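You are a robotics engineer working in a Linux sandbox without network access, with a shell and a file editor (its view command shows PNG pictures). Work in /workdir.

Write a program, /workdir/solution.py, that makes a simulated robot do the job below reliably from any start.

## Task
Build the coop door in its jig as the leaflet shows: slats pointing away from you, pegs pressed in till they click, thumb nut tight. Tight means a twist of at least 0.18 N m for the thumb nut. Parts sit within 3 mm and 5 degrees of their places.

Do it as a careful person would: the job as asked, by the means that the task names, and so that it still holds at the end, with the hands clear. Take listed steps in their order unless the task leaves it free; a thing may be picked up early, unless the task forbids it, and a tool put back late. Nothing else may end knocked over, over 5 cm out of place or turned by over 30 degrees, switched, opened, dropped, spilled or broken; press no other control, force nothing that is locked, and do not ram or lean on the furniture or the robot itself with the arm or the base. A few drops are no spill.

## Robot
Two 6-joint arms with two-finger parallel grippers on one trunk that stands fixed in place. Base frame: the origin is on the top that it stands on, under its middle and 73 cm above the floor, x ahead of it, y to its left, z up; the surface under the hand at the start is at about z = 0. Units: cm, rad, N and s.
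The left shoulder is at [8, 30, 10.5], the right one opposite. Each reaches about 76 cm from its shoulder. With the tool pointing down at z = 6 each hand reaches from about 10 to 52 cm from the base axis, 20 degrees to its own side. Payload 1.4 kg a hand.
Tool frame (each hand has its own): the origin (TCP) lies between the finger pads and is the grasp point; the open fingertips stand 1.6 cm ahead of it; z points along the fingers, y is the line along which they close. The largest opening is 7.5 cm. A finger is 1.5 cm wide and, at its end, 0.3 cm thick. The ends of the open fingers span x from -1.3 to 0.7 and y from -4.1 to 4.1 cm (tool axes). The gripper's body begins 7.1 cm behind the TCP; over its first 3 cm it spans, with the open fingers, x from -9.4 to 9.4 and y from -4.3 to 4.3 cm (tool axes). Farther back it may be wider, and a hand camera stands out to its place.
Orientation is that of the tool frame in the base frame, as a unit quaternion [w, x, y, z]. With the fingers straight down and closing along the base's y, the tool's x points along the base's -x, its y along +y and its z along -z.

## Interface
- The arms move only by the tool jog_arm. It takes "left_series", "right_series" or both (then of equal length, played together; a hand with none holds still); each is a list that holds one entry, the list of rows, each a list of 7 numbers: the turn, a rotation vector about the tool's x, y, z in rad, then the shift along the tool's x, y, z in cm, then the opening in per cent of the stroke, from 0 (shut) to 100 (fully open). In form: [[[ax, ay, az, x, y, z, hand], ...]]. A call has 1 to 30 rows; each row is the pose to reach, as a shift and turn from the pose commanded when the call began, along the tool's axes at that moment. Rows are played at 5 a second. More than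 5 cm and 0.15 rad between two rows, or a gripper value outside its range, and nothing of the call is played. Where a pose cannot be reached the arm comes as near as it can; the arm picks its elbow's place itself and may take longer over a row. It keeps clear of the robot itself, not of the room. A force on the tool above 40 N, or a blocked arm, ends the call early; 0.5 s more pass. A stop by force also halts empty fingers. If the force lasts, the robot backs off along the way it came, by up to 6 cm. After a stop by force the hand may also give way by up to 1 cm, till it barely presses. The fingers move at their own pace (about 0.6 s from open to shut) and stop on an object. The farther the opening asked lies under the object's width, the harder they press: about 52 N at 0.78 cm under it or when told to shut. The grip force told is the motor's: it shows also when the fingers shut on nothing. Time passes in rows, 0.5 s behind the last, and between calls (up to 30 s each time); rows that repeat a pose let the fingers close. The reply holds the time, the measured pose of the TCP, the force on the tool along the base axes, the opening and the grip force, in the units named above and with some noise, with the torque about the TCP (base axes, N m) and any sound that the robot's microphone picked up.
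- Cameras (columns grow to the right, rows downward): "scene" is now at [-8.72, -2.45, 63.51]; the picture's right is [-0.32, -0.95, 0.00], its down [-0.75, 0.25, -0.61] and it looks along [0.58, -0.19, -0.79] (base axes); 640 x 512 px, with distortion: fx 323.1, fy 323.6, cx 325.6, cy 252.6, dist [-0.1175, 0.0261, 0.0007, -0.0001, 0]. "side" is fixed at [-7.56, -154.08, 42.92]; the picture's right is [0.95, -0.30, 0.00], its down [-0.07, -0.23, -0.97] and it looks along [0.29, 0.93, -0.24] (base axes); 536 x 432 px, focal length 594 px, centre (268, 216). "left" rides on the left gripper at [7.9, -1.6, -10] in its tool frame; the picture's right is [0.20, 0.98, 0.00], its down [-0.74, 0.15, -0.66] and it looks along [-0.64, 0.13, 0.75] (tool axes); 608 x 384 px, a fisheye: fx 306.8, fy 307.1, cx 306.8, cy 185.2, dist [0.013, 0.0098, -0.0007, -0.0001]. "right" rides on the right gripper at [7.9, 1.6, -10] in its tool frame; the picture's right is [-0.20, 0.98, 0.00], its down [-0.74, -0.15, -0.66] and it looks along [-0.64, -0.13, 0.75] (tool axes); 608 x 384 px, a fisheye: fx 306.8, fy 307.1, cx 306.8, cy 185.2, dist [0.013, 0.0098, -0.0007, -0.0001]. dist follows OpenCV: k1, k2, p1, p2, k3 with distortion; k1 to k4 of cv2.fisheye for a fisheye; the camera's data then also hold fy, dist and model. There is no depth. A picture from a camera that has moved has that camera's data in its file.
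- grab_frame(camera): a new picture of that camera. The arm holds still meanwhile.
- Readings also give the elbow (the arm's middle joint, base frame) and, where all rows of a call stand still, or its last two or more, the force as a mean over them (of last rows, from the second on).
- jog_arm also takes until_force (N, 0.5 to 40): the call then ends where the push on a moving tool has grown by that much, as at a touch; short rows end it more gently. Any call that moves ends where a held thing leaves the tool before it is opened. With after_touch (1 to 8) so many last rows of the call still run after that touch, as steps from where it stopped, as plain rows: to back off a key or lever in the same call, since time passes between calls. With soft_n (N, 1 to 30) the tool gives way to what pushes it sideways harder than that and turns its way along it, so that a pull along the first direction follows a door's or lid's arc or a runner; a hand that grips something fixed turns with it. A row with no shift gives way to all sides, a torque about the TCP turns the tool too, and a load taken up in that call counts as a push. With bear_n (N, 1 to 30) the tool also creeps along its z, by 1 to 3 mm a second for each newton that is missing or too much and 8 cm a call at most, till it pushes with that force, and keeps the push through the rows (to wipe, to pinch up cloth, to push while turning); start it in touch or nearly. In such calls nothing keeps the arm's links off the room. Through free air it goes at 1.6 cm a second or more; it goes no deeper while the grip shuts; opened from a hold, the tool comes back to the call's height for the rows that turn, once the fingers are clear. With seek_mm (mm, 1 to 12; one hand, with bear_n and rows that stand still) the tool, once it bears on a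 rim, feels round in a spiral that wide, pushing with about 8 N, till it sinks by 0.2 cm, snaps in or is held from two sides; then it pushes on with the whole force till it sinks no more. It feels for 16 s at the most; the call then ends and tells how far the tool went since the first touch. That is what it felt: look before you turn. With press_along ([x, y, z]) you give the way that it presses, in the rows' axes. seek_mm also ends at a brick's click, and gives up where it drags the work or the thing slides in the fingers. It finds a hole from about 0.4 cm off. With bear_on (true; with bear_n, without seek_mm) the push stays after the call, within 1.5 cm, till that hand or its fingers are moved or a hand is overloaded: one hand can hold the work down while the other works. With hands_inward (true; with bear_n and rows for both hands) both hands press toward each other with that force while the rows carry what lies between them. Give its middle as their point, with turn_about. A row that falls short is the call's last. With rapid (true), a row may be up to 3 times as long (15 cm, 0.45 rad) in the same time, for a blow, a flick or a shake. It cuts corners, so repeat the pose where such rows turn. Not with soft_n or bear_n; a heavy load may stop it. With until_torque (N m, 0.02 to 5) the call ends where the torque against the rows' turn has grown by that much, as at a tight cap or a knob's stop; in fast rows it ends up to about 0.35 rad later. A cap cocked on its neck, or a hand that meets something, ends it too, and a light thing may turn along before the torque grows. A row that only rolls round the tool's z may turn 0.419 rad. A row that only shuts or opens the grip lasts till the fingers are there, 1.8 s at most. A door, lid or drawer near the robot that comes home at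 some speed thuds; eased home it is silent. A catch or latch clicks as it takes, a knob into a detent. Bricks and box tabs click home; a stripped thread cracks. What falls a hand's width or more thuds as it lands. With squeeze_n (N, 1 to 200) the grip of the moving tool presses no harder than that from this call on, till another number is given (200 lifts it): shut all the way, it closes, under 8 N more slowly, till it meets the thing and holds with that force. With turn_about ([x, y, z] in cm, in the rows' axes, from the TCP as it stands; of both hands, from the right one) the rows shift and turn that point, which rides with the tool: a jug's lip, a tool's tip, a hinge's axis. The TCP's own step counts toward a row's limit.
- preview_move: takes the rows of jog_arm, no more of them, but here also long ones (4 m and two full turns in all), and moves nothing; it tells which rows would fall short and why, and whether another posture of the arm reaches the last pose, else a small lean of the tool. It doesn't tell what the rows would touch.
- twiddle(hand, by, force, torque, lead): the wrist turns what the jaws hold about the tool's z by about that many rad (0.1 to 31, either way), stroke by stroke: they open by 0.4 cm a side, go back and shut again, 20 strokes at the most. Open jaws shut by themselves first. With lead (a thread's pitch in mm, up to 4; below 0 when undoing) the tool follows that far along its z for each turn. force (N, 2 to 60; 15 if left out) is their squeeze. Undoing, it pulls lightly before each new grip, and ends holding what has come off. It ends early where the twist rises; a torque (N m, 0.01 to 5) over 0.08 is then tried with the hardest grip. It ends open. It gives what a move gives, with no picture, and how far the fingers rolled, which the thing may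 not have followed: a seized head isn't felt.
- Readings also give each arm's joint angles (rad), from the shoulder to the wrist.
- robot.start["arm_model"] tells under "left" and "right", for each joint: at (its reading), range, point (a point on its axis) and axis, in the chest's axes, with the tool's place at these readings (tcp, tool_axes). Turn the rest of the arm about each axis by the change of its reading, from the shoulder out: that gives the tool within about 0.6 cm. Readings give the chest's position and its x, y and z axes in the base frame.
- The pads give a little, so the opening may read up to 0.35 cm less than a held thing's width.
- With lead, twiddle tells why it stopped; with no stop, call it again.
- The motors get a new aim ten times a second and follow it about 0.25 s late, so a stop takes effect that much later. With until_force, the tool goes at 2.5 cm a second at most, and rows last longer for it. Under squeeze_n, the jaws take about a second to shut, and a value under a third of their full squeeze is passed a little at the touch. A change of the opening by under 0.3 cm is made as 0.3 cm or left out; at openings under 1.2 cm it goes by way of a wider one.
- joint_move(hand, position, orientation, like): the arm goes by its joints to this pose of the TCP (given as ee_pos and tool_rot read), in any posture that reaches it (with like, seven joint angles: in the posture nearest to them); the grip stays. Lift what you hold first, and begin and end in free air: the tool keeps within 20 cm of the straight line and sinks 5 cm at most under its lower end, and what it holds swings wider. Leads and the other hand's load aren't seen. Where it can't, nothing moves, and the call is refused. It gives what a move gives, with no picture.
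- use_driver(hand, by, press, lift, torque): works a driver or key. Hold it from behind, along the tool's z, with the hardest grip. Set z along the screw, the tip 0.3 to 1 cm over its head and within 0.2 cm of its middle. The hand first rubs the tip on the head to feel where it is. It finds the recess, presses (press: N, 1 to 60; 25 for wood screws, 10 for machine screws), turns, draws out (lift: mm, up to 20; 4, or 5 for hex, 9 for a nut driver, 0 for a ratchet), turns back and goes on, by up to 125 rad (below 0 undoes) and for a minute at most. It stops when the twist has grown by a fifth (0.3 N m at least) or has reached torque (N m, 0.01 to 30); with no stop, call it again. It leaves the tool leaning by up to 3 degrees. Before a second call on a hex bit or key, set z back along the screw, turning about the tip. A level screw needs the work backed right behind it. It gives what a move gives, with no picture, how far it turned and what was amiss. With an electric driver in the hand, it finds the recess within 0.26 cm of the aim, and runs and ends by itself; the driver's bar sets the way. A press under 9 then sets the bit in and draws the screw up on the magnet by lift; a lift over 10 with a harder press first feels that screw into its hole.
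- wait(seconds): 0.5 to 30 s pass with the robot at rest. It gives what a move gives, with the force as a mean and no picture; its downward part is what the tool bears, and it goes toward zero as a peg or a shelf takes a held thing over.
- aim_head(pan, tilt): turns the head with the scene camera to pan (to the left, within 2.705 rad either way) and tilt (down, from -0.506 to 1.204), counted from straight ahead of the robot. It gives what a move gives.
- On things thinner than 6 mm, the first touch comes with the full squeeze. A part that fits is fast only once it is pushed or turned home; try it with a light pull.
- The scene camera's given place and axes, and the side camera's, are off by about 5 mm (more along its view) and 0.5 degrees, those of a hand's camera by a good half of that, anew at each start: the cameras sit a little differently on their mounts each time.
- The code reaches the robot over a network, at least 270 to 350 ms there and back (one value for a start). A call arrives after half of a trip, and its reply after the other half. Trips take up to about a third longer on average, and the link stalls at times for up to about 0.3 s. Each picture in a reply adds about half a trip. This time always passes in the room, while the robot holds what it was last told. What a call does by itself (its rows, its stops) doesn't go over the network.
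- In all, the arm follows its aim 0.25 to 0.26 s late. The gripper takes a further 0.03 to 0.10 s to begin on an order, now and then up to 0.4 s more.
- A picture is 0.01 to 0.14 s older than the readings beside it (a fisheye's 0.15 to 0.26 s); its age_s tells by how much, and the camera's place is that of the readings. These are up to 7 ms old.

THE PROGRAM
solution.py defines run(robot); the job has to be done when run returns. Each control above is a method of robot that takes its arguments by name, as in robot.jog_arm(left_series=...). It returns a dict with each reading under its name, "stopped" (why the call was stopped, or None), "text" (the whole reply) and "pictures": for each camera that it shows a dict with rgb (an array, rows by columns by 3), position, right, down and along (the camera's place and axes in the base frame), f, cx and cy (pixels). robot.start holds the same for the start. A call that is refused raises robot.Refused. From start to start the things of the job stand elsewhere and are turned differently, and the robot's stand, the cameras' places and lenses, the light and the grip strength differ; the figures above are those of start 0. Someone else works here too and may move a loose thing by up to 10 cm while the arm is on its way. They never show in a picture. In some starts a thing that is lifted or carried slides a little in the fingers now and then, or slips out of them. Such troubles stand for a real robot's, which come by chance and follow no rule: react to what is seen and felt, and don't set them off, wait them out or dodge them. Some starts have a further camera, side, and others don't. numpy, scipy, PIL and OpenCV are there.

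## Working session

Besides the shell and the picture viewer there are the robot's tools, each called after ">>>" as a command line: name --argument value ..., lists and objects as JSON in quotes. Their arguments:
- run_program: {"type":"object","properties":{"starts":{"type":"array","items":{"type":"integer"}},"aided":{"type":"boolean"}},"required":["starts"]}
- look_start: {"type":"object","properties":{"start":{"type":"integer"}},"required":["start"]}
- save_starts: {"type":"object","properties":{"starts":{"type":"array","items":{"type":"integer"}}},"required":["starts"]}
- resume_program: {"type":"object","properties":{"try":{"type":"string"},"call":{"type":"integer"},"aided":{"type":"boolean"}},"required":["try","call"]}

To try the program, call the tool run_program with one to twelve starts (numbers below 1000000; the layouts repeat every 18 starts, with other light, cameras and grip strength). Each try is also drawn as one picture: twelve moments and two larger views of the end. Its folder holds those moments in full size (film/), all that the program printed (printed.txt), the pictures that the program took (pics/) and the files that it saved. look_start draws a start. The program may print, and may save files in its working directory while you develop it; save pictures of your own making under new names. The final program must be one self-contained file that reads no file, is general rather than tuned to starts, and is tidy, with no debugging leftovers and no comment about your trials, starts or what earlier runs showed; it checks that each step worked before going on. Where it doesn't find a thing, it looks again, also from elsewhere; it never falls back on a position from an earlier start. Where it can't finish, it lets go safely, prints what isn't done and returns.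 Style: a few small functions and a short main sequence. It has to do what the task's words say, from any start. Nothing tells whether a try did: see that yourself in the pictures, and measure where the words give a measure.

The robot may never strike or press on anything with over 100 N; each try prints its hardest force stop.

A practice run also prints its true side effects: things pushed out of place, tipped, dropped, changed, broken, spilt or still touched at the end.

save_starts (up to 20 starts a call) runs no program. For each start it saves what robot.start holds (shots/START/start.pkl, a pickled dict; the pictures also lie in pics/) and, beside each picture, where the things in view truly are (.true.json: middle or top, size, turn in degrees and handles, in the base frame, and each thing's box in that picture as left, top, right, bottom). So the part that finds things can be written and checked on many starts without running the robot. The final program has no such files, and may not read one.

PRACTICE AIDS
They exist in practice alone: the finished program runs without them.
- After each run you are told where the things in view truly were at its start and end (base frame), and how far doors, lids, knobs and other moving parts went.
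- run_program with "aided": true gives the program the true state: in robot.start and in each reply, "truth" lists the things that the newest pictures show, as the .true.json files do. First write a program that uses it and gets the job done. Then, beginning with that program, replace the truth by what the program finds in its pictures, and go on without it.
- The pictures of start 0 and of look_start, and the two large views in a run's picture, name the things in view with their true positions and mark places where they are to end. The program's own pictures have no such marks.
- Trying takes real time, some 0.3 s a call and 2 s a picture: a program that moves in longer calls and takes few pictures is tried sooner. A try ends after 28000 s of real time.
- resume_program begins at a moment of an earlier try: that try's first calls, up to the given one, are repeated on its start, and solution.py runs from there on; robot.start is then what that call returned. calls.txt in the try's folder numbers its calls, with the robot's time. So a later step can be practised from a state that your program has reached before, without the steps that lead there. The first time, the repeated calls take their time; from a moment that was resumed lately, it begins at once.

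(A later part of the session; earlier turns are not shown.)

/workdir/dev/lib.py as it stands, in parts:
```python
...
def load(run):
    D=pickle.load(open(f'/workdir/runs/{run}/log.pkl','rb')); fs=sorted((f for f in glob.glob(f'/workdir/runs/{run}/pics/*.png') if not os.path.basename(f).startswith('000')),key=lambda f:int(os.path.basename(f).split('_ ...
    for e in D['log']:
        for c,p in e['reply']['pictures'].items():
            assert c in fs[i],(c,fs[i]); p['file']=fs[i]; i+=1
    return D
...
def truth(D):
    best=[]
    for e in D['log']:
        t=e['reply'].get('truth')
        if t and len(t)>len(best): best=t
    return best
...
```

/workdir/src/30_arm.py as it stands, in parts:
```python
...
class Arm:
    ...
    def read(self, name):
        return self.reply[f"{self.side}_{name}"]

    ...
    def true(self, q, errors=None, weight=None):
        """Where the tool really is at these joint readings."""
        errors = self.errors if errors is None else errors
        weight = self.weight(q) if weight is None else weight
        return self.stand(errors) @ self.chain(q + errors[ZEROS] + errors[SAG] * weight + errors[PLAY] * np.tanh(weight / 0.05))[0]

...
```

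```bash
cd /workdir && cat src/30_arm.py src/40_calib.py
```

```text
# ---------------------------------------------------------------- arms

JOINTS = [0, 1, 3, 4, 5, 6]
FRICTION = np.array([2.5, 4, 3, 7, 7, 10]) * 1e-3      # how far each joint trails its aim, rad
SHAKE = np.r_[np.repeat(np.linspace(2.2, 0.6, 8) * np.resize([1, -1], 8), 2), 0, 0]
# What an arm's readings are off by, as typical sizes: joint zeros, sag per N m, stand, camera mount, play.
ZEROS, SAG, STAND, MOUNT, PLAY = (slice(i, i + 6) for i in range(0, 30, 6))
SPREAD = np.r_[0.012, 0.02, 0.02, 0.04, 0.04, 0.05, 1e-6, 0.001, 0.001, 0.01, 0.01, 0.005, 0.6, 0.6, 0.5, 0.015, 0.015, 1e-6,
               [0.25] * 3, [0.005] * 3, [1e-6] * 3, [0.002] * 3]


class Arm:
    """One arm, driven in true poses by way of its fitted errors."""

    def __init__(self, robot, side):
        self.robot, self.side, self.reply = robot, side, robot.start
        model, chest = robot.start["arm_model"][side], np.array(robot.start["chest position"])
        self.zero, self.limits = np.array(model["at"])[JOINTS], np.array(model["range"])[JOINTS].T
        self.points, self.axes = np.array(model["point"])[JOINTS] + chest, np.array(model["axis"])[JOINTS]
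        self.axes /= norm(self.axes, axis=1, keepdims=True)
        self.home = from_axes(model["tool_axes"], model["tcp"] + chest)
        self.base = self.points[0]
        self.mount = inv(self.reading()) @ View(robot.start["pictures"][side]).pose
        self.errors = np.zeros(len(SPREAD))
        self.q = self.joints(self.reading(), self.zero)      # the joint angles last aimed at
        self.opening, self.load, self.sounds = 7.5, None, ""

    def read(self, name):
        return self.reply[f"{self.side}_{name}"]

    def reading(self):
        return pose(self.read("ee_pos"), Rotation.from_quat(np.roll(self.read("tool_rot"), -1)).as_rotvec())

    def chain(self, q):
        """Tool pose, joint places and joint axes of the ideal arm."""
        M, places, axes = np.eye(4), [], []
        for i, (point, axis) in enumerate(zip(self.points, self.axes)):
            link = pose(turn=(q[..., i] - self.zero[i])[..., None] * axis)
            link[..., :3, 3] = point - link[..., :3, :3] @ point
            M = M @ link
            places.append(M[..., :3, :3] @ point + M[..., :3, 3])
            axes.append(M[..., :3, :3] @ axis)
        return M @ self.home, np.stack(places, -2), np.stack(axes, -2)

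    def joints(self, goal, q, rounds=4):
        """Joint angles that bring the ideal arm nearest to the goal, starting from q."""
        q = np.broadcast_to(q, goal.shape[:-2] + (6,))
        for _ in range(rounds):
            M, places, axes = self.chain(q)
            turn = np.cross(M[..., :3, :3], goal[..., :3, :3], axis=-2).sum(-1) / 2
            miss = np.concatenate([goal[..., :3, 3] - M[..., :3, 3], 20 * turn], -1)
            rates = np.concatenate([np.cross(axes, M[..., None, :3, 3] - places), 20 * axes], -1)
            step = np.linalg.solve(rates @ np.swapaxes(rates, -1, -2) + 0.2 * np.eye(6), rates @ miss[..., None])[..., 0]
            step /= np.maximum(1, np.abs(step).max(-1, keepdims=True) / 0.5)
            q = np.clip(q + step, self.limits[0] + 0.03, self.limits[1] - 0.03)
        return q

    def weight(self, q):
        """The torque of the arm's own weight at each joint, N m."""
        M, places, axes = self.chain(q)
        lumps = [(1, 1.3, places[..., 1:3, :].mean(-2)), (2, 0.9, places[..., 2:4, :].mean(-2)),
                 (3, 0.47, places[..., 4, :]), (4, 0.37, places[..., 5, :]), (5, 0.75, carry(M, [[-2, 0, -9]])[..., 0, :])]
        return sum((np.arange(6) <= last) * (axes * np.cross(at[..., None, :] - places, [0, 0, -0.098 * mass])).sum(-1)
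                   for last, mass, at in lumps)

    def stand(self, errors):
        return pose(self.base + errors[STAND][:3], errors[STAND][3:]) @ pose(-self.base)

    def true(self, q, errors=None, weight=None):
        """Where the tool really is at these joint readings."""
        errors = self.errors if errors is None else errors
        weight = self.weight(q) if weight is None else weight
        return self.stand(errors) @ self.chain(q + errors[ZEROS] + errors[SAG] * weight + errors[PLAY] * np.tanh(weight / 0.05))[0]

    def eye(self, errors=None):
        """The hand camera's pose in the tool frame."""
        errors = self.errors if errors is None else errors
        return self.mount @ pose(errors[MOUNT][:3], errors[MOUNT][3:])

    def solve(self, goal, q=None):
        """Joint readings that truly bring the tool to the goal, and whether they do."""
        if q is None:
            way = goal[..., :2, 3] - 18 * goal[..., :2, 2] - self.base[:2]
            bearing = np.arctan2(way[..., 1], way[..., 0])
            roll = np.radians(wrap(np.degrees(bearing - np.arctan2(-goal[..., 0, 1], goal[..., 1, 1]))))
            mirror = self.axes[0, 2]
            q = np.stack(np.broadcast_arrays(mirror * bearing, 0.4, 1.3, 0.9, 1.57, mirror * np.clip(roll, -1.9, 1.9)), -1)
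        for rounds in (6, 6, 3):
            q = self.joints(goal @ inv(self.true(q)) @ self.chain(q)[0], q, rounds)
        return q, np.abs((self.true(q) - goal) * [20, 20, 20, 1]).max((-1, -2)) < 0.03

    def aim(self):
        """The true pose last aimed at."""
        return self.true(self.q)

    def where(self):
        """The true pose by the last reading."""
        return self.true(self.joints(self.reading(), self.q))

    def note(self, reply):
        self.reply = reply
        self.sounds += reply["text"]
        return reply

    def play(self, rows, **options):
        """Runs rows of joint angles. False if the arm was stopped on the way."""
        for first in range(0, len(rows), 30):
            part = np.array(rows[first:first + 30])
            steps = twist(inv(self.chain(self.q)[0]) @ self.chain(part)[0])
            series = np.c_[steps, np.full(len(part), self.opening / 7.5 * 100)].tolist()
            self.q = part[-1]
            if self.note(self.robot.jog_arm(**{self.side + "_series": [series]}, **options))["stopped"]:
                self.sync()
                return False
        return True

    def sync(self):
        self.q = self.joints(self.reading(), self.q, 8)

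    def rows(self, waypoints, pace):
        """Rows from the present aim through joint waypoints, at most pace cm apart."""
        rows = [self.q]
        for q in waypoints:
            step = np.diff(self.chain(np.linspace(rows[-1], q, 9))[0], axis=0)
            need = max(norm(step[:, :3, 3], axis=1).max() / pace, norm(step[:, :3, :3], axis=(1, 2)).max() / 0.17)
            rows += list(np.linspace(rows[-1], q, int(8 * need) + 2)[1:])
        return rows[1:]

    def shake(self, q, size=1.0):
        """Rows that rock the joints about q, less and less, so that friction leaves them there."""
        return list(q + size * SHAKE[:, None] * FRICTION * [1, 1, -1, 1, 1, 1])

    def follow(self, waypoints, pace=3.0, settle=False):
        """Goes through joint waypoints in free air."""
        rows = self.rows(waypoints, pace)
        if not self.play(rows + (self.shake(rows[-1]) if settle else rows[-1:])):
            return False
        if settle:
            self.sync()
        return True

    def line(self, goal):
        """Joint waypoints of the straight way to the goal."""
        begin = self.aim()
        whole = twist(inv(begin) @ goal)
        parts = np.linspace(0, 1, int(max(norm(whole[3:]) / 3, norm(whole[:3]) / 0.12)) + 2)[1:, None]
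        return list(self.solve(begin @ pose(parts * whole[3:], parts * whole[:3]), self.q)[0])

    def move(self, goal, pace=3.0, settle=False):
        return self.follow(self.line(goal), pace, settle)

    def grip(self, opening, **options):
        self.opening = opening
        self.play([self.q] * 5, **options)
        return self.read("gripper_width")

    def snap(self):
        """A picture of the hand's camera, with its true pose and the joint readings that go with it."""
        view = View(self.robot.grab_frame(camera=self.side)["pictures"][self.side])
        view.q = self.joints(view.pose @ inv(self.mount), self.q)
        view.pose = self.true(view.q) @ self.eye()
        return view


# ---------------------------------------------------------------- measuring the arms' errors

FINGERTIPS = np.array([[0.6, -3.92, 1.45], [0.6, 3.92, 1.45]])


def table_tone(view):
    """The commonest colour on the table top."""
    _, tones, clear = view.plan(*TABLE, 0, 0.7)
    bins = np.arange(0.04, 0.45, 0.005)
    count = ndimage.gaussian_filter(np.histogram2d(*tones[clear][:, 1:].T, bins=[bins, bins])[0], 3, mode="constant")
    return np.r_[0, bins[list(np.unravel_index(count.argmax(), count.shape))]].astype(np.float32)


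def surface_height(ring):
    """The height of the surface with these tones, or None if it is no plain, known one."""
    _, red, yellow = np.median(ring, 0)
    if (np.ptp(np.percentile(ring, [4, 96], axis=0), axis=0) > [0.45, 0.2, 0.3]).any():
        return None
    for height, fits in ((FRAME_TOP, red > 0.3), (SLAT_THICK, yellow > 0.3 and 0 < red < 0.2),
                         (BLOCK_TOP, -0.2 < red < -0.03 and -0.25 < yellow < -0.06), (0.0, max(abs(red), abs(yellow)) < 0.05)):
        if fits:
            return height


def find_dots(view, middle, reach=24, step=0.08):
    """Holes and knots: their pixels, and the heights of the surfaces they lie in."""
    points, tones, clear = view.plan(middle - reach, middle + reach, middle[2], step)
    eye = view.pose[:3, 3]
    clear &= norm(points[..., :2] - eye[:2], axis=2) < 1.9 * (eye[2] - middle[2])
    light = np.ascontiguousarray(tones[..., 0])
    depth = cv2.morphologyEx(light, cv2.MORPH_BLACKHAT, np.ones((int(1.6 / step) | 1,) * 2, np.uint8))
    labels = ndimage.label((depth > 0.3) & (depth > 0.45 * ndimage.maximum_filter(depth, int(0.9 / step))))[0]
    dots, pad = [], int(0.5 / step)
    for number, box in enumerate(ndimage.find_objects(labels), 1):
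        sizes = [(s.stop - s.start) * step for s in box]
        box = tuple(slice(max(s.start - pad, 0), s.stop + pad) for s in box)
        if not (0.25 < min(sizes) and max(sizes) < min(1.4, 1.5 * min(sizes)) and clear[box].all()):
            continue
        away = ndimage.distance_transform_edt(labels[box] != number) * step
        ring = tones[box][(away > 0.25) & (away < 0.45)]
        height = surface_height(ring) if depth[box][away == 0].max() > 0.45 else None
        if height is not None:
            dark = np.clip(1 - np.exp(light[box] - np.median(ring[:, 0])) - 0.15, 0, 0.4) * (away < 0.2)
            if dark.any():
                dots.append([*view.pixel((points[box] * dark[..., None]).sum((0, 1)) / dark.sum()), height])
    return np.reshape(dots, (-1, 3))


def match_dots(seen, known, reach, near):
    """For each seen dot the index of the known one (or -1), after the common shift that pairs the most."""
    if not len(seen):
        return np.zeros(0, int)
    gaps = (known - seen[:, None]) * [1, 1, 50]
    shifts = np.r_[np.zeros((1, 3)), gaps[norm(gaps, axis=2) < reach]]
    misses = norm(gaps - shifts[:, None, None], axis=3)
    best = misses[(np.minimum(misses.min(2), near).sum(1) + 0.15 * norm(shifts, axis=1)).argmin()]
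    return np.where(best.min(1) < near, best.argmin(1), -1)


def find_fingertips(arm, views):
    """The pixels of the open fingers' ends, from what stays dark in all the views."""
    light = np.percentile([view.rgb.mean(2) for view in views], 75, axis=0)
    tips = []
    for u, v in views[0].project(carry(inv(arm.mount), FINGERTIPS)).astype(int):
        patch = cv2.resize(light[v - 22:v + 23, u - 22:u + 23], None, fx=5, fy=5, interpolation=cv2.INTER_CUBIC)
        labels = ndimage.label(patch < (np.median(patch[:25]) + np.percentile(patch[-25:], 10)) / 2)[0]
        rows, columns = np.nonzero(labels == np.bincount(labels[labels > 0]).argmax())
        tips.append([u - 22.4 + columns[rows < rows.min() + 10].mean() / 5, v - 22.4 + rows.min() / 5])
    return np.array(tips)


def fit_errors(arm, views, sights, marks, tips):
    """Fits the arm's errors so that all sights (view, mark, pixel) of each mark agree. Returns the misses in pixels."""
    which, mark, pixels = sights[:, 0].astype(int), sights[:, 1].astype(int), sights[:, 2:]
    q, lens = np.array([view.q for view in views]), views[0]
    weight, rays, free = arm.weight(q), lens.ray(pixels), np.unique(mark[mark >= len(HOLES)])
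    trust = np.ones(len(sights))

    def misses(errors):
        eyes = (arm.true(q, errors, weight) @ arm.eye(errors))[which]
        way = np.einsum("nij,nj->ni", eyes[:, :3, :3], rays)
        far = (marks[mark, 2] - eyes[:, 2, 3]) / way[:, 2]
        share = trust / far ** 4
        for axis in (0, 1):
            spots = eyes[:, axis, 3] + far * way[:, axis]
            marks[free, axis] = np.bincount(mark, share * spots)[free] / np.bincount(mark, share)[free]
        return lens.project(np.einsum("nji,nj->ni", eyes[:, :3, :3], marks[mark] - eyes[:, :3, 3])) - pixels

    def residuals(x):
        fingers = lens.project(carry(inv(arm.eye(x * SPREAD)), FINGERTIPS)) - tips
        return np.r_[(misses(x * SPREAD) * np.sqrt(trust)[:, None]).ravel() / 0.7, fingers.ravel() / 0.7, x]

    for scale in (6, 2, 1.2):
        arm.errors = SPREAD * least_squares(residuals, arm.errors / SPREAD, max_nfev=3).x
        trust = 1 / (1 + (norm(misses(arm.errors), axis=1) / scale) ** 2)
    return norm(misses(arm.errors), axis=1)


def calibrate(arm, views, frame):
    """Fits the arm's errors to the dots in its views, taking them in one by one. The first ones show the frame."""
    marks, sights, tips = carry(frame, HOLES), np.zeros((0, 4)), find_fingertips(arm, views)
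    misses = np.zeros(0)
    for number, view in enumerate(views):
        view.pose = arm.true(view.q) @ arm.eye()
        dots = find_dots(view, view.ground(view.centre - [0, 70], SLAT_THICK))
        dots = dots[(dots[:, 2] != FRAME_TOP) | (arm.side == "right")]
        seen = view.ground(dots[:, :2], dots[:, 2])
        pairs = match_dots(seen, marks, *((4.5, 1.5) if number < 2 else (2.0, 0.8)))
        for dot, place, mark in zip(dots, seen, pairs):
            if mark < 0 and dot[2] != FRAME_TOP:
                mark, marks = len(marks), np.r_[marks, [place]]
            if mark >= 0:
                sights = np.r_[sights, [[number, mark, *dot[:2]]]]
        if len(sights) > 2:
            misses = fit_errors(arm, views, sights, marks, tips)
    for view in views:
        view.pose = arm.true(view.q) @ arm.eye()
    return marks, sights, misses, tips
```

```bash
cd /workdir && cat src/50_find.py dev/e1.py dev/tail.py dev/lib.py dev/build.sh dev/fake.py tmp/f1.py tmp/f3.py tmp/c2.py
```

```text
# ---------------------------------------------------------------- finding things

LYING = np.array([3, 3, 0, 0, 0, 0.5])      # how far a fit may shift and turn a thing that lies flat


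def outline(view, pieces, M):
    """Points on a thing's outline as the camera sees it (in the thing's axes), with their outward picture normals."""
    eye, points, normals = view.pose[:3, 3], [], []
    shadows = [((carry(M, p) - eye)[:, :2] / np.maximum(eye[2] - carry(M, p)[:, 2:], 0.1)).astype(np.float32) for p in pieces]
    spacing = np.clip(np.ptp(np.concatenate(pieces)) / 30, 0.2, 0.6)
    for piece, shadow in zip(pieces, shadows):
        hull = piece[cv2.convexHull(shadow, returnPoints=False)[:, 0]]
        for a, b in zip(hull, np.roll(hull, -1, 0)):
            count = int(np.ceil(norm(b - a) / spacing))
            for point in a + (b - a) * ((np.arange(count) + 0.5) / count)[:, None]:
                way = carry(M, [point])[0] - eye
                if not any(cv2.pointPolygonTest(cv2.convexHull(other), tuple(way[:2] / max(-way[2], 0.1)), False) > 0
                           for other in shadows if other is not shadow):
                    points.append(point)
                    normals.append((b - a) / norm(b - a))
    points = np.array(points)
    along = view.pixel(carry(M, points + 0.01 * np.array(normals))) - view.pixel(carry(M, points))
    return points, along[:, ::-1] * [-1, 1] / norm(along, axis=1, keepdims=True)


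def find_edges(view, kind, pixels, normals, reach):
    """How far out along each normal the kind's colour ends, whether that place is in view and whether it ends there."""
    steps = np.arange(-np.ceil(reach) - 3, np.ceil(reach) + 3.1, 0.5)
    tones, clear = view.sample(pixels[:, None] + steps[:, None] * normals[:, None])
    inside = tones[:, :3, 1:].mean(1)
    alike = clear[:, 0] & (kind.likeness(*inside.T) > 0.5)
    own = np.median(inside[alike], 0) if alike.sum() > 3 else kind.colour
    contrast = own - tones[:, -3:, 1:].mean(1)
    contrast = np.where(clear[:, -1:] & (norm(contrast, axis=1, keepdims=True) > 0.04), contrast, kind.colour)
    size = np.maximum(norm(contrast, axis=1), 0.06)
    drop = -ndimage.gaussian_filter1d((tones[..., 1:] * contrast[:, None]).sum(2) / size[:, None] ** 2, 2, axis=1, order=1)
    clear = ndimage.minimum_filter1d(clear, 7, axis=1)
    rows, at = np.arange(len(pixels)), (drop * clear * np.exp(-0.5 * (steps / reach) ** 2))[:, 4:-4].argmax(1) + 4
    before, peak, after = (drop[rows, at + i] for i in (-1, 0, 1))
    shift = steps[at] + 0.5 * np.clip((after - before) / np.maximum(2 * (2 * peak - before - after), 1e-9), -1, 1)
    within = kind.likeness(*(sum(tones[rows, np.maximum(at - i, 0), 1:] for i in (4, 5, 6)) / 3).T)
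    return shift, clear[:, len(steps) // 2], clear[rows, at] & (peak > 0.04) & (within > 0.3)


def find_hole(view, M, reach=0.7, step=0.04):
    """The middle of a dark round hole near the origin of M, in its plane; None if none is in clear view."""
    x, y = np.mgrid[-reach - 0.8:reach + 0.8:step, -reach - 0.8:reach + 0.8:step]
    points = carry(M, np.dstack([x, y, 0 * x]))
    tones, clear = view.sample(view.pixel(points))
    light, r = np.exp(tones[..., 0]), np.hypot(*np.ogrid[-19:20, -19:20]) * step
    core, ring = (cv2.filter2D(light, -1, np.float32(part / part.sum())) for part in (r < 0.35, (r > 0.55) & (r < 0.75)))
    best = np.unravel_index(np.where(np.hypot(x, y) < reach, core / ring, 9).argmin(), x.shape)
    away = np.hypot(x - x[best], y - y[best])
    if core[best] > 0.65 * ring[best] or not clear[away < 0.7].all():
        return None
    dark = ramp(light, 0.8 * ring[best], 0.5 * (ring[best] + core[best])) * (away < 0.62)
    return (points * dark[..., None]).sum((0, 1)) / dark.sum()


def fit_pose(view, kind, guess, freedom=LYING, reaches=(1.0, 0.5, 0.25, 0.15)):
    """Moves a thing's pose till its outline and holes lie on the picture's.

    Returns the pose, the share of the outline in view, and the share of that which the picture bears out.
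    """
    x, M = np.zeros(6), guess
    for reach in reaches:
        points, normals = outline(view, kind.pieces, M)
        pixels = view.pixel(carry(M, points))
        scale = view.focal[0] / np.median(norm(carry(M, points) - view.pose[:3, 3], axis=1))
        shift, shown, found = find_edges(view, kind, pixels, normals, max(reach * scale, 2))
        if found.sum() < 6:
            return M, shown.mean(), 0.0
        targets = (pixels + shift[:, None] * normals)[found]
        holes = [(hole, find_hole(view, M @ pose(hole))) for hole in kind.holes if reach < 0.3]
        holes = np.reshape([pair for pair in holes if pair[1] is not None], (-1, 2, 3))

        def residuals(x):
            M = guess @ pose(*(x * freedom).reshape(2, 3))
            edges = ((view.pixel(carry(M, points[found])) - targets) * normals[found]).sum(1)
            edges /= (1 + (edges / max(0.8, 0.4 * reach * scale)) ** 2) ** 0.25
            return np.r_[edges, 8 * (view.pixel(carry(M, holes[:, 0])) - view.pixel(holes[:, 1])).ravel(), x]

        x = least_squares(residuals, x, max_nfev=8).x
        M = guess @ pose(*(x * freedom).reshape(2, 3))
    agreed = (np.abs(residuals(x)[:found.sum()]) < 1.1) & shown[found]
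    return M, shown.mean(), agreed.sum() / max(shown.sum(), 1)


def candidates(view, kind, level):
    """Rough poses at which the kind's footprint matches its colour in the view from above."""
    step, eye = np.clip(kind.width / 8, 0.2, 0.5), view.pose[:3, 3]
    reach = 2.2 * (eye[2] - level)
    low, high = np.maximum(TABLE[0], eye[:2] - reach), np.minimum(TABLE[1], eye[:2] + reach)
    points, tones, clear = view.plan(low, high, level + kind.height / 2, step)
    clear &= norm(points[..., :2] - eye[:2], axis=2) < reach
    votes = np.float32((kind.likeness(tones[..., 1], tones[..., 2]) - 0.4) * clear)
    half = int((kind.length / 2 + 2.5) / step)
    yaws = np.arange(0, 360 if kind is PEG else min(kind.period, 180), min(45, 140 / kind.length))
    scores = []
    for yaw in yaws:
        shape = np.zeros((2 * half + 1,) * 2, np.uint8)
        for piece in kind.pieces:
            corners = carry(flat(0, 0, 0, yaw), piece)[:, 1::-1] / step + half
            cv2.fillConvexPoly(shape, cv2.convexHull(np.int32(16 * corners)), 1, shift=4)
        away = ndimage.distance_transform_edt(1 - shape) * step
        ring = (away > 0.3) & (away < 0.4 + 3 * step)
        scores.append(cv2.filter2D(votes, -1, np.float32(shape / shape.sum() - ring / ring.sum()), borderType=cv2.BORDER_CONSTANT))
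    best, turn, found = np.max(scores, 0), np.argmax(scores, 0), []
    while best.max() > 0.38 and len(found) < 12:
        at = np.unravel_index(best.argmax(), best.shape)
        found.append(flat(*points[at][:2], level, yaws[turn[at]]))
        local = np.abs(carry(inv(found[-1]), points))
        best[(local[..., 0] < 0.5 * kind.length + 0.5) & (local[..., 1] < 0.5 * kind.width + 0.8)] = 0
    return found


def find(view, kind, level=0.0):
    """The poses of all things of this kind that lie at the level in good view."""
    found = []
    for guess in candidates(view, kind, level):
        fits = [fit_pose(view, kind, guess @ about(2, turn)) for turn in np.arange(0.0, kind.period, 180)]
        M, shown, agreed = max(fits, key=lambda fit: fit[2])
        if shown > 0.55 and agreed > 0.6 and all(norm(M[:3, 3] - other[:3, 3]) > 0.8 * kind.width for other in found):
            found.append(M)
    return found


def run(robot):
    R,L=Arm(robot,'right'),Arm(robot,'left')
    def polar(a,b,r,z,yaw=0,tilt=0,side=0):
        return tool(a.base[0]+r*np.cos(np.radians(b)),a.base[1]+r*np.sin(np.radians(b)),z,b+yaw,tilt)@about(0,side)
    def go(a,G,shot=True):
        q,ok=a.solve(G)
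        if not ok: print('unreach',a.side,G[:3,3].round(0))
        a.follow([q],settle=shot)
        if shot: a.snap()
    go(R,polar(R,-100,30,14),False)
    robot.grab_frame(camera='scene')
    for v in [(-52,40,14,0,15),(-55,42,13,25,25),(-50,42,12,-25,10),(-45,38,13,0,0),(-35,30,14,0,0),(-30,26,13,60,10),(-20,36,13,-70,0),(-20,24,14,0,5),(-5,22,14,0,0),(-5,36,12,0,30),(-10,44,13,0,15),(-12,30,11,-95,-10),(-28,40,10,20,40),(0,26,14,0,0)]:
        go(L,polar(L,*v))
    robot.grab_frame(camera='scene')
    for v in [(24,26,14,-20,0),(24,28,14,0,12),(28,30,12,-60,0),(15,30,12,70,0),(20,32,12,-95,-25),(25,35,12,95,-35),(20,36,12,0,38),(18,27,13,0,12,15),
              (-12,24,14,0,0),(-15,42,13,0,20),(-28,32,12,-80,0),(-35,48,11,0,40),(-38,24,13,0,5),(-48,38,12,70,25),(-55,42,13,0,15),(-62,24,14,0,0),(-75,32,12,-80,20),(-82,36,12,0,30),(-92,24,13,0,0),(-60,26,12,90,0),(-20,22,12,-90,0)]:
        go(R,polar(R,*v))


# ---------------------------------------------------------------- DEV
import pickle as _pk, time as _tm, traceback as _tb
class Logger:
    def __init__(s, robot): s._r = robot; s.start = robot.start; s.log = []; s.Refused = robot.Refused; s.truth = robot.start.get('truth')
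    def __getattr__(s, name):
        def call(**k):
            r = getattr(s._r, name)(**k)
            e = dict(r); e['pictures'] = {c: {a: b for a, b in p.items() if a != 'rgb'} for c, p in (r.get('pictures') or {}).items()}
            s.log.append(dict(name=name, args=k, reply=e))
            if r.get('truth'): s.truth = r['truth']
            if r.get('stopped'): print('  [%d] %s stopped: %s' % (len(s.log), name, r['stopped']))
            return r
        return call
_run = run
DEV = {}
def run(robot):
    r = Logger(robot); DEV['robot'] = r; t = _tm.process_time()
    try: _run(r)
    except Exception: print(_tb.format_exc())
    finally:
        _pk.dump(dict(start=robot.start, log=r.log, extra={k: v for k, v in DEV.items() if k != 'robot'}), open('log.pkl', 'wb'))
        print('calls', len(r.log), 'cpu %.0f' % (_tm.process_time() - t))
import sys,glob,pickle,json,time,os
from PIL import Image
for f in sorted(glob.glob('/workdir/src/[0-9]*.py')): exec(compile(open(f).read(),f,'exec'))
np.set_printoptions(suppress=True,linewidth=220,precision=2)
def load(run):
    D=pickle.load(open(f'/workdir/runs/{run}/log.pkl','rb')); fs=sorted((f for f in glob.glob(f'/workdir/runs/{run}/pics/*.png') if not os.path.basename(f).startswith('000')),key=lambda f:int(os.path.basename(f).split('_')[0])); i=0
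    for e in D['log']:
        for c,p in e['reply']['pictures'].items():
            assert c in fs[i],(c,fs[i]); p['file']=fs[i]; i+=1
    return D
def pic(p):
    p=dict(p)
    if 'rgb' not in p: p['rgb']=np.array(Image.open(p['file']).convert('RGB'))
    return p
class Still:
    class Refused(Exception): pass
    def __init__(s,start): s.start=start
def pics(D,cam): return [e['reply']['pictures'][cam] for e in D['log'] if cam in e['reply']['pictures']]
def truth(D):
    best=[]
    for e in D['log']:
        t=e['reply'].get('truth')
        if t and len(t)>len(best): best=t
    return best
def save(a,f='/workdir/tmp/a.png'): Image.fromarray(np.clip(a,0,255).astype(np.uint8)).save(f)
def tile(ims,cols):
    h=max(i.shape[0] for i in ims); w=max(i.shape[1] for i in ims); W=np.zeros((h*(-(-len(ims)//cols)),w*cols,3),np.float32)
    for k,i in enumerate(ims): W[k//cols*h:k//cols*h+i.shape[0],k%cols*w:k%cols*w+i.shape[1]]=i
    return W
#!/bin/bash
# usage: dev/build.sh [extra files...]   (dev build, with logger)
cd /workdir; cat src/[0-9]*.py "$@" dev/tail.py > solution.py; python3 -m py_compile solution.py && wc -l solution.py
"""kinematic stand-in: checks rows, returns the start's pictures"""
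import sys,pickle,time,numpy as np
from scipy.spatial.transform import Rotation as Rot
class Fake:
    class Refused(Exception): pass
    def __init__(s,n,S):
        s.start=pickle.load(open(f'/workdir/shots/{n}/start.pkl','rb')); s.S=S; s.state=dict(s.start); s.M={}; s.X={}; s.rows=0
        for h in('left','right'):
            a=S['Arm'](s,h); s.M[h]=a.reading(); s.X[h]=a.mount
    def jog_arm(s,**k):
        for h in s.M:
            if h+'_series' in k:
                r=np.array(k[h+'_series'][0]); assert len(r)<=30; s.rows+=len(r)
                P=s.S['pose'](np.r_[[[0,0,0]],r[:,3:6]],np.r_[[[0,0,0]],r[:,:3]]); d=s.S['twist'](np.linalg.inv(P[:-1])@P[1:])
                assert np.linalg.norm(d[:,3:],axis=1).max()<5 and np.linalg.norm(d[:,:3],axis=1).max()<.15,d
                s.M[h]=s.M[h]@P[-1]; s.state=dict(s.state); s.state[h+'_ee_pos']=s.M[h][:3,3]; s.state[h+'_tool_rot']=np.roll(Rot.from_matrix(s.M[h][:3,:3]).as_quat(),1)
        s.state['stopped']=None; s.state['pictures']={}
        return s.state
    def grab_frame(s,camera):
        p=dict(s.start['pictures'][camera])
        if camera in s.M:
            C=s.M[camera]@s.X[camera]; p.update(position=C[:3,3],right=C[:3,0],down=C[:3,1],along=C[:3,2])
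        return dict(pictures={camera:p},text='',stopped=None)
if __name__=='__main__':
    import os; S={}; exec(open('/workdir/solution.py').read(),S); os.chdir('/workdir/tmp')
    for n in sys.argv[1:]:
        r=Fake(int(n),S); t=time.time(); S['run'](r); print(n,'rows',r.rows,'time',time.time()-t)
exec(open('/workdir/tmp/c2.py').read().split("if __name__")[0])
OUT={}
for run in('009_start2','009_start16','009_start17','009_start8'):
    for side in('left','right'):
        D,a,V,_=calib(run,side)
        for v in V:
            hide_hand(v,v.pose@inv(a.eye()),7.5)
            for b in JIG: v.hide(carry(flat(37,-19),b))
        OUT[run,side]=(V,truth(D))
    S=[View(pic(p)) for p in pics(D,'scene')]
    for v in S:
        v.tones-=table_tone(v)
        for b in JIG: v.hide(carry(flat(37,-19),b))
    OUT[run,'scene']=(S,truth(D))
pickle.dump(OUT,open('tmp/views.pkl','wb'))
exec(open('/workdir/tmp/f2.py').read().split("if __name__")[0])
bad=[]
for kind in KINDS:
  if len(sys.argv)>1 and not any(a in kind.name for a in sys.argv[1:]): continue
  for cam in('right','left','scene'):
    if cam=='left' and kind is not SLAT: continue
    E=[];fp=0;miss=0;t0=time.time();n=0
    for key,(V,T) in OUT.items():
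        if key[1]!=cam: continue
        TP=tp(T,kind)
        for i,v in enumerate(V):
            n+=1; F=find(v,kind); hit=set(); im=v.rgb*(.6+.4*v.clear[...,None]); show=[]
            for M in F:
                d=[norm(M[:2,3]-t[:2,3]) for t in TP]; k=int(np.argmin(d)); dy=wrap(heading(M)-heading(TP[k]),kind.period)
                if d[k]<2.5 and (abs(dy)<25 or (kind is PEG and abs(abs(dy)-90)<10)): hit.add(k); E.append([*(M-TP[k])[:2,3],wrap(dy,90)]); draw(v,kind,M,im,(0,255,0))
                else: fp+=1; draw(v,kind,M,im,(255,0,0)); show.append(M)
            for k,t in enumerate(TP):
                p,_=outline(v,kind.pieces,t); c=v.sample(v.pixel(carry(t,p))[None])[1].mean()
                if k not in hit and c>.9 and norm(t[:2,3]-v.pose[:2,3])<1.6*v.pose[2,3]: miss+=1; draw(v,kind,t,im,(0,0,255)); show.append(t)
            for M in show:
                u,w=v.pixel(M[:3,3]).astype(int); r=40 if kind.length<8 else 120
                bad.append(cv2.resize(cv2.getRectSubPix(im,(2*r,2*r),(int(u),int(w))),(240,240))); cv2.putText(bad[-1],f'{key[0][9:]} {cam} {i}',(2,12),0,.45,(255,255,0))
    E=np.array(E).reshape(-1,3); print(kind.name,cam,'hits',len(E),'false',fp,'miss',miss,'t/view %.2f'%((time.time()-t0)/n),'med',np.median(np.abs(E),0),'p95',np.percentile(np.abs(E),95,axis=0) if len(E) else '',flush=True)
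if bad: save(tile(bad[:56],8))
exec(open('/workdir/dev/lib.py').read())
def calib(run,side,frame=flat(37,-19)):
    D=load(run); a=Arm(Still(D['start']),side); V=[View(pic(p)) for p in pics(D,side)]
    for v in V:
        v.q=a.solve(v.pose@inv(a.mount))[0]; v.q=a.joints(v.pose@inv(a.mount),v.q)
    tone=np.median([table_tone(v) for v in V],0)
    for v in V: v.tones-=tone
    return D,a,V,calibrate(a,V,frame)
if __name__=='__main__':
  OUT={}
  for run in('009_start2','009_start16','009_start17','009_start8'):
    for side in('left','right'):
        t=time.time(); D,a,V,(marks,S,m,tips)=calib(run,side); e=a.errors
        multi=np.bincount(S[:,1].astype(int))[S[:,1].astype(int)]>1
        print(run,side,'t %.1f'%(time.time()-t),'n',multi.sum(),len(S),'med %.2f p90 %.2f'%(np.median(m[multi]),np.percentile(m[multi],90)),'tips',(V[0].project(carry(inv(a.eye()),FINGERTIPS))-tips).ravel())
        print('    z',np.degrees(e[ZEROS]),'sag',np.degrees(e[SAG]),'stand',e[12:15],np.degrees(e[15:17]),'mount',e[18:21],np.degrees(e[21:24]),np.degrees(e[27:]))
        print('    per view',[(int((multi&(S[:,0]==i)).sum()),round(float(np.median(m[multi&(S[:,0]==i)])),1)) if (multi&(S[:,0]==i)).any() else 0 for i in range(len(V))])
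        OUT[run,side]=(a.errors,marks)
  pickle.dump(OUT,open('tmp/cal3.pkl','wb'))
```

View /workdir/start0/pics/000_scene.png

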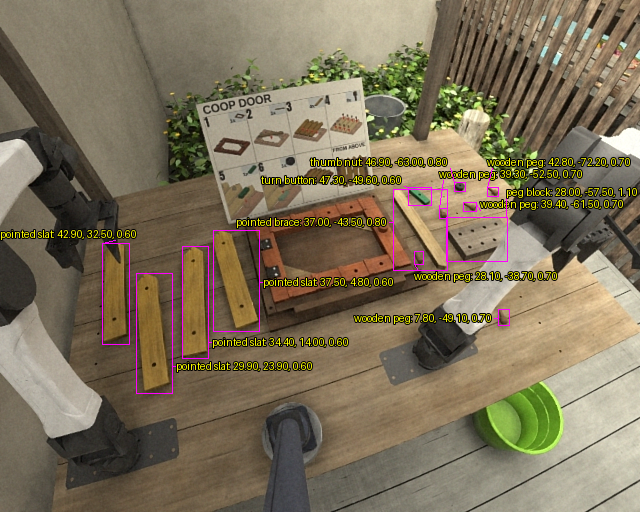

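```bash
cd /workdir && cat tmp/f2.py; python3 - <<'E'
import json
print(json.dumps(json.load(open('shots/0/pics/000_scene.true.json')))[:3500])
E
ls shots/0 shots/0/pics; ls runs/009_start2 runs/009_start2/pics | head -70
```

```text
exec(open('/workdir/dev/lib.py').read())
OUT=pickle.load(open('tmp/views.pkl','rb'))
OFF={'slat':90,'turn button':90}
def tp(T,kind): return [flat(*t['centre'][:2],0,t['yaw']+OFF.get(kind.name,0)) for t in T if t['name'].endswith(kind.name)]
def draw(v,kind,M,im,col):
    p,n=outline(v,kind.pieces,M)
    for (u,w),d in zip(v.pixel(carry(M,p)),n): cv2.line(im,(int(u),int(w)),(int(u+3*d[0]),int(w+3*d[1])),col)
if __name__=='__main__':
  for kind in KINDS:
    for key,(V,T) in OUT.items():
        C=[]
        for v in V:
            for M in tp(T,kind):
                t,c=v.sample(v.pixel(carry(M,kind.points.mean(0)*[1,1,1.5]+np.random.uniform(-.3,.3,(20,3))*[kind.length if kind is not PEG else 1,kind.width,0]+([-.7,0,0] if kind is PEG else 0)))[None])
                if c.all() and (key[1]=='scene' or norm(M[:3,3]-v.pose[:3,3])<36): C.append(np.median(t[0],0))
        if C: print(kind.name,key,len(C),np.median(C,0)[1:],end=' | ')
    print()
{"time_s": 0.0, "things": [{"name": "pointed brace", "centre": [37.0, -43.5, 0.8], "size": [28.1, 3.2, 1.6], "yaw": 0.0, "tilt": 0, "foot_top_z": [0.0, 1.7], "box": [393, 189, 447, 270]}, {"name": "pointed slat", "centre": [37.5, 4.8, 0.6], "size": [4.8, 28.2, 1.2], "yaw": -86.0, "tilt": 0, "foot_top_z": [0.0, 1.2], "box": [213, 230, 259, 331]}, {"name": "pointed slat", "centre": [34.4, 14.0, 0.6], "size": [4.8, 28.2, 1.2], "yaw": -94.0, "tilt": 0, "foot_top_z": [0.0, 1.2], "box": [182, 246, 208, 358]}, {"name": "pointed slat", "centre": [29.9, 23.9, 0.6], "size": [4.8, 28.2, 1.2], "yaw": -86.0, "tilt":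 0, "foot_top_z": [0.0, 1.2], "box": [136, 273, 172, 393]}, {"name": "pointed slat", "centre": [42.9, 32.5, 0.6], "size": [4.8, 28.2, 1.2], "yaw": -86.0, "tilt": 0, "foot_top_z": [0.0, 1.2], "box": [102, 243, 129, 344]}, {"name": "turn button", "centre": [47.3, -49.6, 0.6], "size": [2.0, 6.8, 1.2], "yaw": -75.0, "tilt": 0, "foot_top_z": [0.0, 1.2], "box": [408, 187, 431, 205]}, {"name": "wooden peg", "centre": [39.4, -61.5, 0.7], "size": [1.6, 1.6, 3.8], "yaw": 19.0, "tilt": 79, "foot_top_z": [-0.5, 1.8], "box": [463, 202, 476, 211]}, {"name": "wooden peg", "centre": [39.3, -52.5, 0.7], "size": [1.6, 1.6, 3.8], "yaw": -15.0, "tilt": 79, "foot_top_z": [-0.5, 1.8], "box": [439, 208, 447, 218]}, {"name": "wooden peg", "centre": [16.3, -46.4, 0.7], "size": [1.6, 1.6, 3.8], "yaw": 130.0, "tilt": 79, "foot_top_z": [-0.5, 1.8]}, {"name": "wooden peg", "centre": [42.8, -72.2, 0.7], "size": [1.6, 1.6, 3.8], "yaw": 4.0, "tilt": 79, "foot_top_z": [-0.5, 1.8], "box": [487, 187, 498, 196]}, {"name": "wooden peg", "centre": [30.2, -69.8, 0.7], "size": [1.6, 1.6, 3.8], "yaw": -55.0, "tilt": 79, "foot_top_z": [-0.5, 1.8]}, {"name": "wooden peg", "centre": [28.1, -38.7, 0.7], "size": [1.6, 1.6, 3.8], "yaw": -8.0, "tilt": 79, "foot_top_z": [-0.5, 1.8], "box": [414, 251, 423, 264]}, {"name": "wooden peg", "centre": [22.0, -70.3, 0.7], "size": [1.6, 1.6, 3.8], "yaw": 36.0, "tilt": 79, "foot_top_z": [-0.5, 1.8]}, {"name": "wooden peg", "centre": [7.8, -49.1, 0.7], "size": [1.6, 1.6, 3.8], "yaw": -22.0, "tilt": 79, "foot_top_z": [-0.5, 1.8], "box": [498, 309, 509, 325]}, {"name": "thumb nut", "centre": [46.9, -63.0, 0.8], "size": [2.8, 2.8, 1.6], "yaw": 51.0, "tilt": 0, "foot_top_z": [0.0, 1.6], "box": [454, 182, 465, 191]}, {"name": "peg block", "centre": [28.0, -57.5, 1.1], "size": [16.0, 8.5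, 2.2], "yaw": -90.0, "tilt": 0, "foot_top_z": [0.0, 2.2], "box": [446, 217, 507, 261]}]}
shots/0:
pics
start.pkl

shots/0/pics:
000_left.json
000_left.png
000_left.true.json
000_right.json
000_right.png
000_right.true.json
000_scene.json
000_scene.png
000_scene.true.json
000_side.json
000_side.png
000_side.true.json
runs/009_start2:
calls.txt
film
film.png
log.pkl
pics
printed.txt
solution.py

runs/009_start2/pics:
000_left.json
000_left.png
000_right.json
000_right.png
000_scene.json
000_scene.png
000_side.json
000_side.png
002_scene.json
002_scene.png
006_left.json
006_left.png
009_left.json
009_left.png
012_left.json
012_left.png
015_left.json
015_left.png
018_left.json
018_left.png
021_left.json
021_left.png
025_left.json
025_left.png
028_left.json
028_left.png
031_left.json
031_left.png
034_left.json
034_left.png
037_left.json
037_left.png
041_left.json
041_left.png
045_left.json
045_left.png
048_left.json
048_left.png
049_scene.json
049_scene.png
053_right.json
053_right.png
056_right.json
056_right.png
059_right.json
059_right.png
063_right.json
063_right.png
067_right.json
067_right.png
071_right.json
071_right.png
075_right.json
075_right.png
077_right.json
077_right.png
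080_right.json
080_right.png
082_right.json
082_right.png
```

```bash
cd /workdir && python3 - <<'E'
exec(open('dev/lib.py').read())
for r in ('009_start2','009_start8','009_start17','009_start16'):
    D=load(r); print(r,len(D['log']))
    for t in truth(D): print('  ',t['name'],t['centre'],t['yaw'],t['tilt'])
print(D['log'][-2]['reply']['text'])
print(D['start']['arm_model']['right'])
E
tail -3 runs/009_start2/calls.txt | cut -c1-300
```

```text
009_start2 87
   pointed brace [46.3, -43.5, 0.8] 2.0 0
   pointed slat [33.0, 6.4, 0.6] -88.0 0
   pointed slat [29.4, 16.6, 0.6] -82.0 0
   pointed slat [38.0, 37.8, 0.6] 91.0 0
   pointed slat [34.9, 26.9, 0.6] -86.0 0
   turn button [23.3, -73.0, 0.6] -154.0 0
   wooden peg [54.8, -54.5, 0.7] -14.0 79
   wooden peg [19.0, -35.6, 0.7] -105.0 79
   wooden peg [13.7, -63.6, 0.7] 152.0 79
   wooden peg [19.5, -64.3, 0.7] 101.0 79
   wooden peg [47.3, -66.8, 0.7] -73.0 79
   wooden peg [18.5, -26.0, 0.7] -134.0 79
   wooden peg [6.6, -46.6, 0.7] 166.0 79
   wooden peg [36.3, -49.5, 0.7] 138.0 79
   thumb nut [36.4, -69.2, 0.8] -76.0 0
   peg block [28.0, -57.5, 1.1] -90.0 0
009_start8 87
   pointed brace [50.1, -59.2, 0.8] -89.0 0
   pointed slat [46.5, 3.6, 0.6] -92.0 0
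   pointed slat [42.1, 12.6, 0.6] -94.0 0
   pointed slat [37.6, 22.6, 0.6] 89.0 0
   pointed slat [26.6, 30.9, 0.6] -87.0 0
   turn button [12.0, -66.1, 0.6] 153.0 0
   wooden peg [43.1, -47.2, 0.7] 179.0 79
   wooden peg [32.3, -43.7, 0.7] 12.0 79
   wooden peg [16.7, -52.8, 0.7] -111.0 79
   wooden peg [34.4, -70.2, 0.7] -170.0 79
   wooden peg [37.9, -57.2, 0.7] 0.0 79
   wooden peg [18.7, -63.7, 0.7] 138.0 79
   wooden peg [28.5, -39.5, 0.7] -43.0 79
   wooden peg [20.1, -42.3, 0.7] -176.0 79
   thumb nut [38.1, -40.1, 0.8] 54.0 0
   peg block [28.0, -57.5, 1.1] -90.0 0
009_start17 87
   pointed brace [54.7, -51.4, 0.8] -48.0 0
   pointed slat [34.2, 5.0, 0.6] -87.0 0
   pointed slat [23.9, 13.0, 0.6] 89.0 0
   pointed slat [56.9, 17.6, 0.6] 94.0 0
   pointed slat [37.7, 31.4, 0.6] -115.0 0
   turn button [54.9, -69.7, 0.6] 136.0 0
   wooden peg [16.5, -23.7, 0.7] -95.0 79
   wooden peg [39.3, -52.6, 0.7] 164.0 79
   wooden peg [15.8, -58.1, 0.7] 114.0 79
   wooden peg [24.2, -44.0, 0.7] 6.0 79
   wooden peg [40.3, -64.0, 0.7] -103.0 79
   wooden peg [39.1, -71.7, 0.7] -135.0 79
   wooden peg [12.2, -71.7, 0.7] -116.0 79
   wooden peg [17.9, -69.4, 0.7] -12.0 79
   thumb nut [15.3, -40.4, 0.8] 44.0 0
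   peg block [28.0, -57.5, 1.1] -90.0 0
009_start16 87
   pointed brace [44.6, -43.1, 0.8] -1.0 0
   pointed slat [33.5, 5.8, 0.6] -93.0 0
   pointed slat [39.2, 12.9, 0.6] -90.0 0
   pointed slat [32.6, 21.7, 0.6] 96.0 0
   pointed slat [36.2, 33.7, 0.6] 80.0 0
   turn button [40.4, -53.3, 0.6] -37.0 0
   wooden peg [19.5, -64.2, 0.7] -11.0 79
   wooden peg [30.4, -69.2, 0.7] 174.0 79
   wooden peg [56.4, -57.7, 0.7] -38.0 79
   wooden peg [25.7, -42.3, 0.7] 167.0 79
   wooden peg [26.7, -38.7, 0.6] -115.0 80
   wooden peg [14.3, -23.8, 0.7] -5.0 79
   wooden peg [47.8, -71.2, 0.7] -115.0 79
   wooden peg [49.0, -50.1, 0.7] -107.0 79
   thumb nut [39.0, -62.2, 0.8] -154.0 0
   peg block [28.0, -57.5, 1.1] -90.0 0
t: 270.3
left_ee_pos: [31.92, 30.06, 13.94]
left_tool_rot: [-0.002, -0.003, 1.0, 0.002]
left_wrist_force: [0.9, -0.6, 0.8]
left_ft_torque: [-0.02, -0.01, -0.01]
left_gripper_width: 7.49
left_grasp_force: 0.2
left_joint angles: [-0.002, 0.122, 0.0, 1.639, 1.384, 1.574, 0.005]
left_elbow: [11.21, 30.01, 36.7]
right_ee_pos: [26.66, -37.47, 11.98]
right_tool_rot: [-0.002, 0.82, 0.573, -0.002]
right_wrist_force: [-2.4, 0.9, -1.4]
right_ft_torque: [-0.02, -0.01, 0.01]
right_gripper_width: 7.49
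right_grasp_force: 0.0
right_joint angles: [-0.543, -0.18, 0.0, 2.009, 1.318, 1.573, 1.379]
right_elbow: [3.7, -28.6, 36.5]
right joints allow a turn about the tool's z of: [0.524, -3.665]
chest position: [-0.0, -0.02, 10.51]
chest axes: [[1.0, 0.0, 0.0], [0.0, 1.0, 0.0], [0.0, 0.0, 1.0]]
head pan, tilt: [-0.223, 0.876]
{'at': [-1.03009, 0.02339, 0.0, 1.78111, 1.34722, 1.5783, -1.02154], 'range': [[-2.58309, 3.01942], [-1.53589, 2.05949], [0.0, 0.0], [0.03491, 3.05433], [-1.53589, 1.53589], [0.03491, 3.10669], [-2.05949, 2.05949]], 'point': [[6.0, -30.0, -4.09], [7.03, -31.71, 0.0], [7.03, -31.71, 0.0], [7.35, -32.24, 26.4], [20.33, -53.87, 26.56], [22.33, -57.19, 19.12], [20.25, -53.79, 15.63]], 'axis': [[0.0, 0.0, 1.0], [0.8573, 0.5148, 0.0], [0.0, 0.0, 0.0], [0.8573, 0.5148, 0.0], [0.8573, 0.5148, 0.0], [-0.5148, 0.8573, 0.0102], [-0.0117, 0.0049, -0.9999]], 'slides': [False, False, False, False, False, False, False], 'tcp': [15.7, -53.69, 2.58], 'tool_axes': [[-0.9999, 0.0085, 0.0118], [0.0086, 1.0, 0.0048], [-0.0117, 0.0049, -0.9999]]}
85 270.0 s jog_arm
86 272.6 s jog_arm
87 272.9 s grab_frame
```

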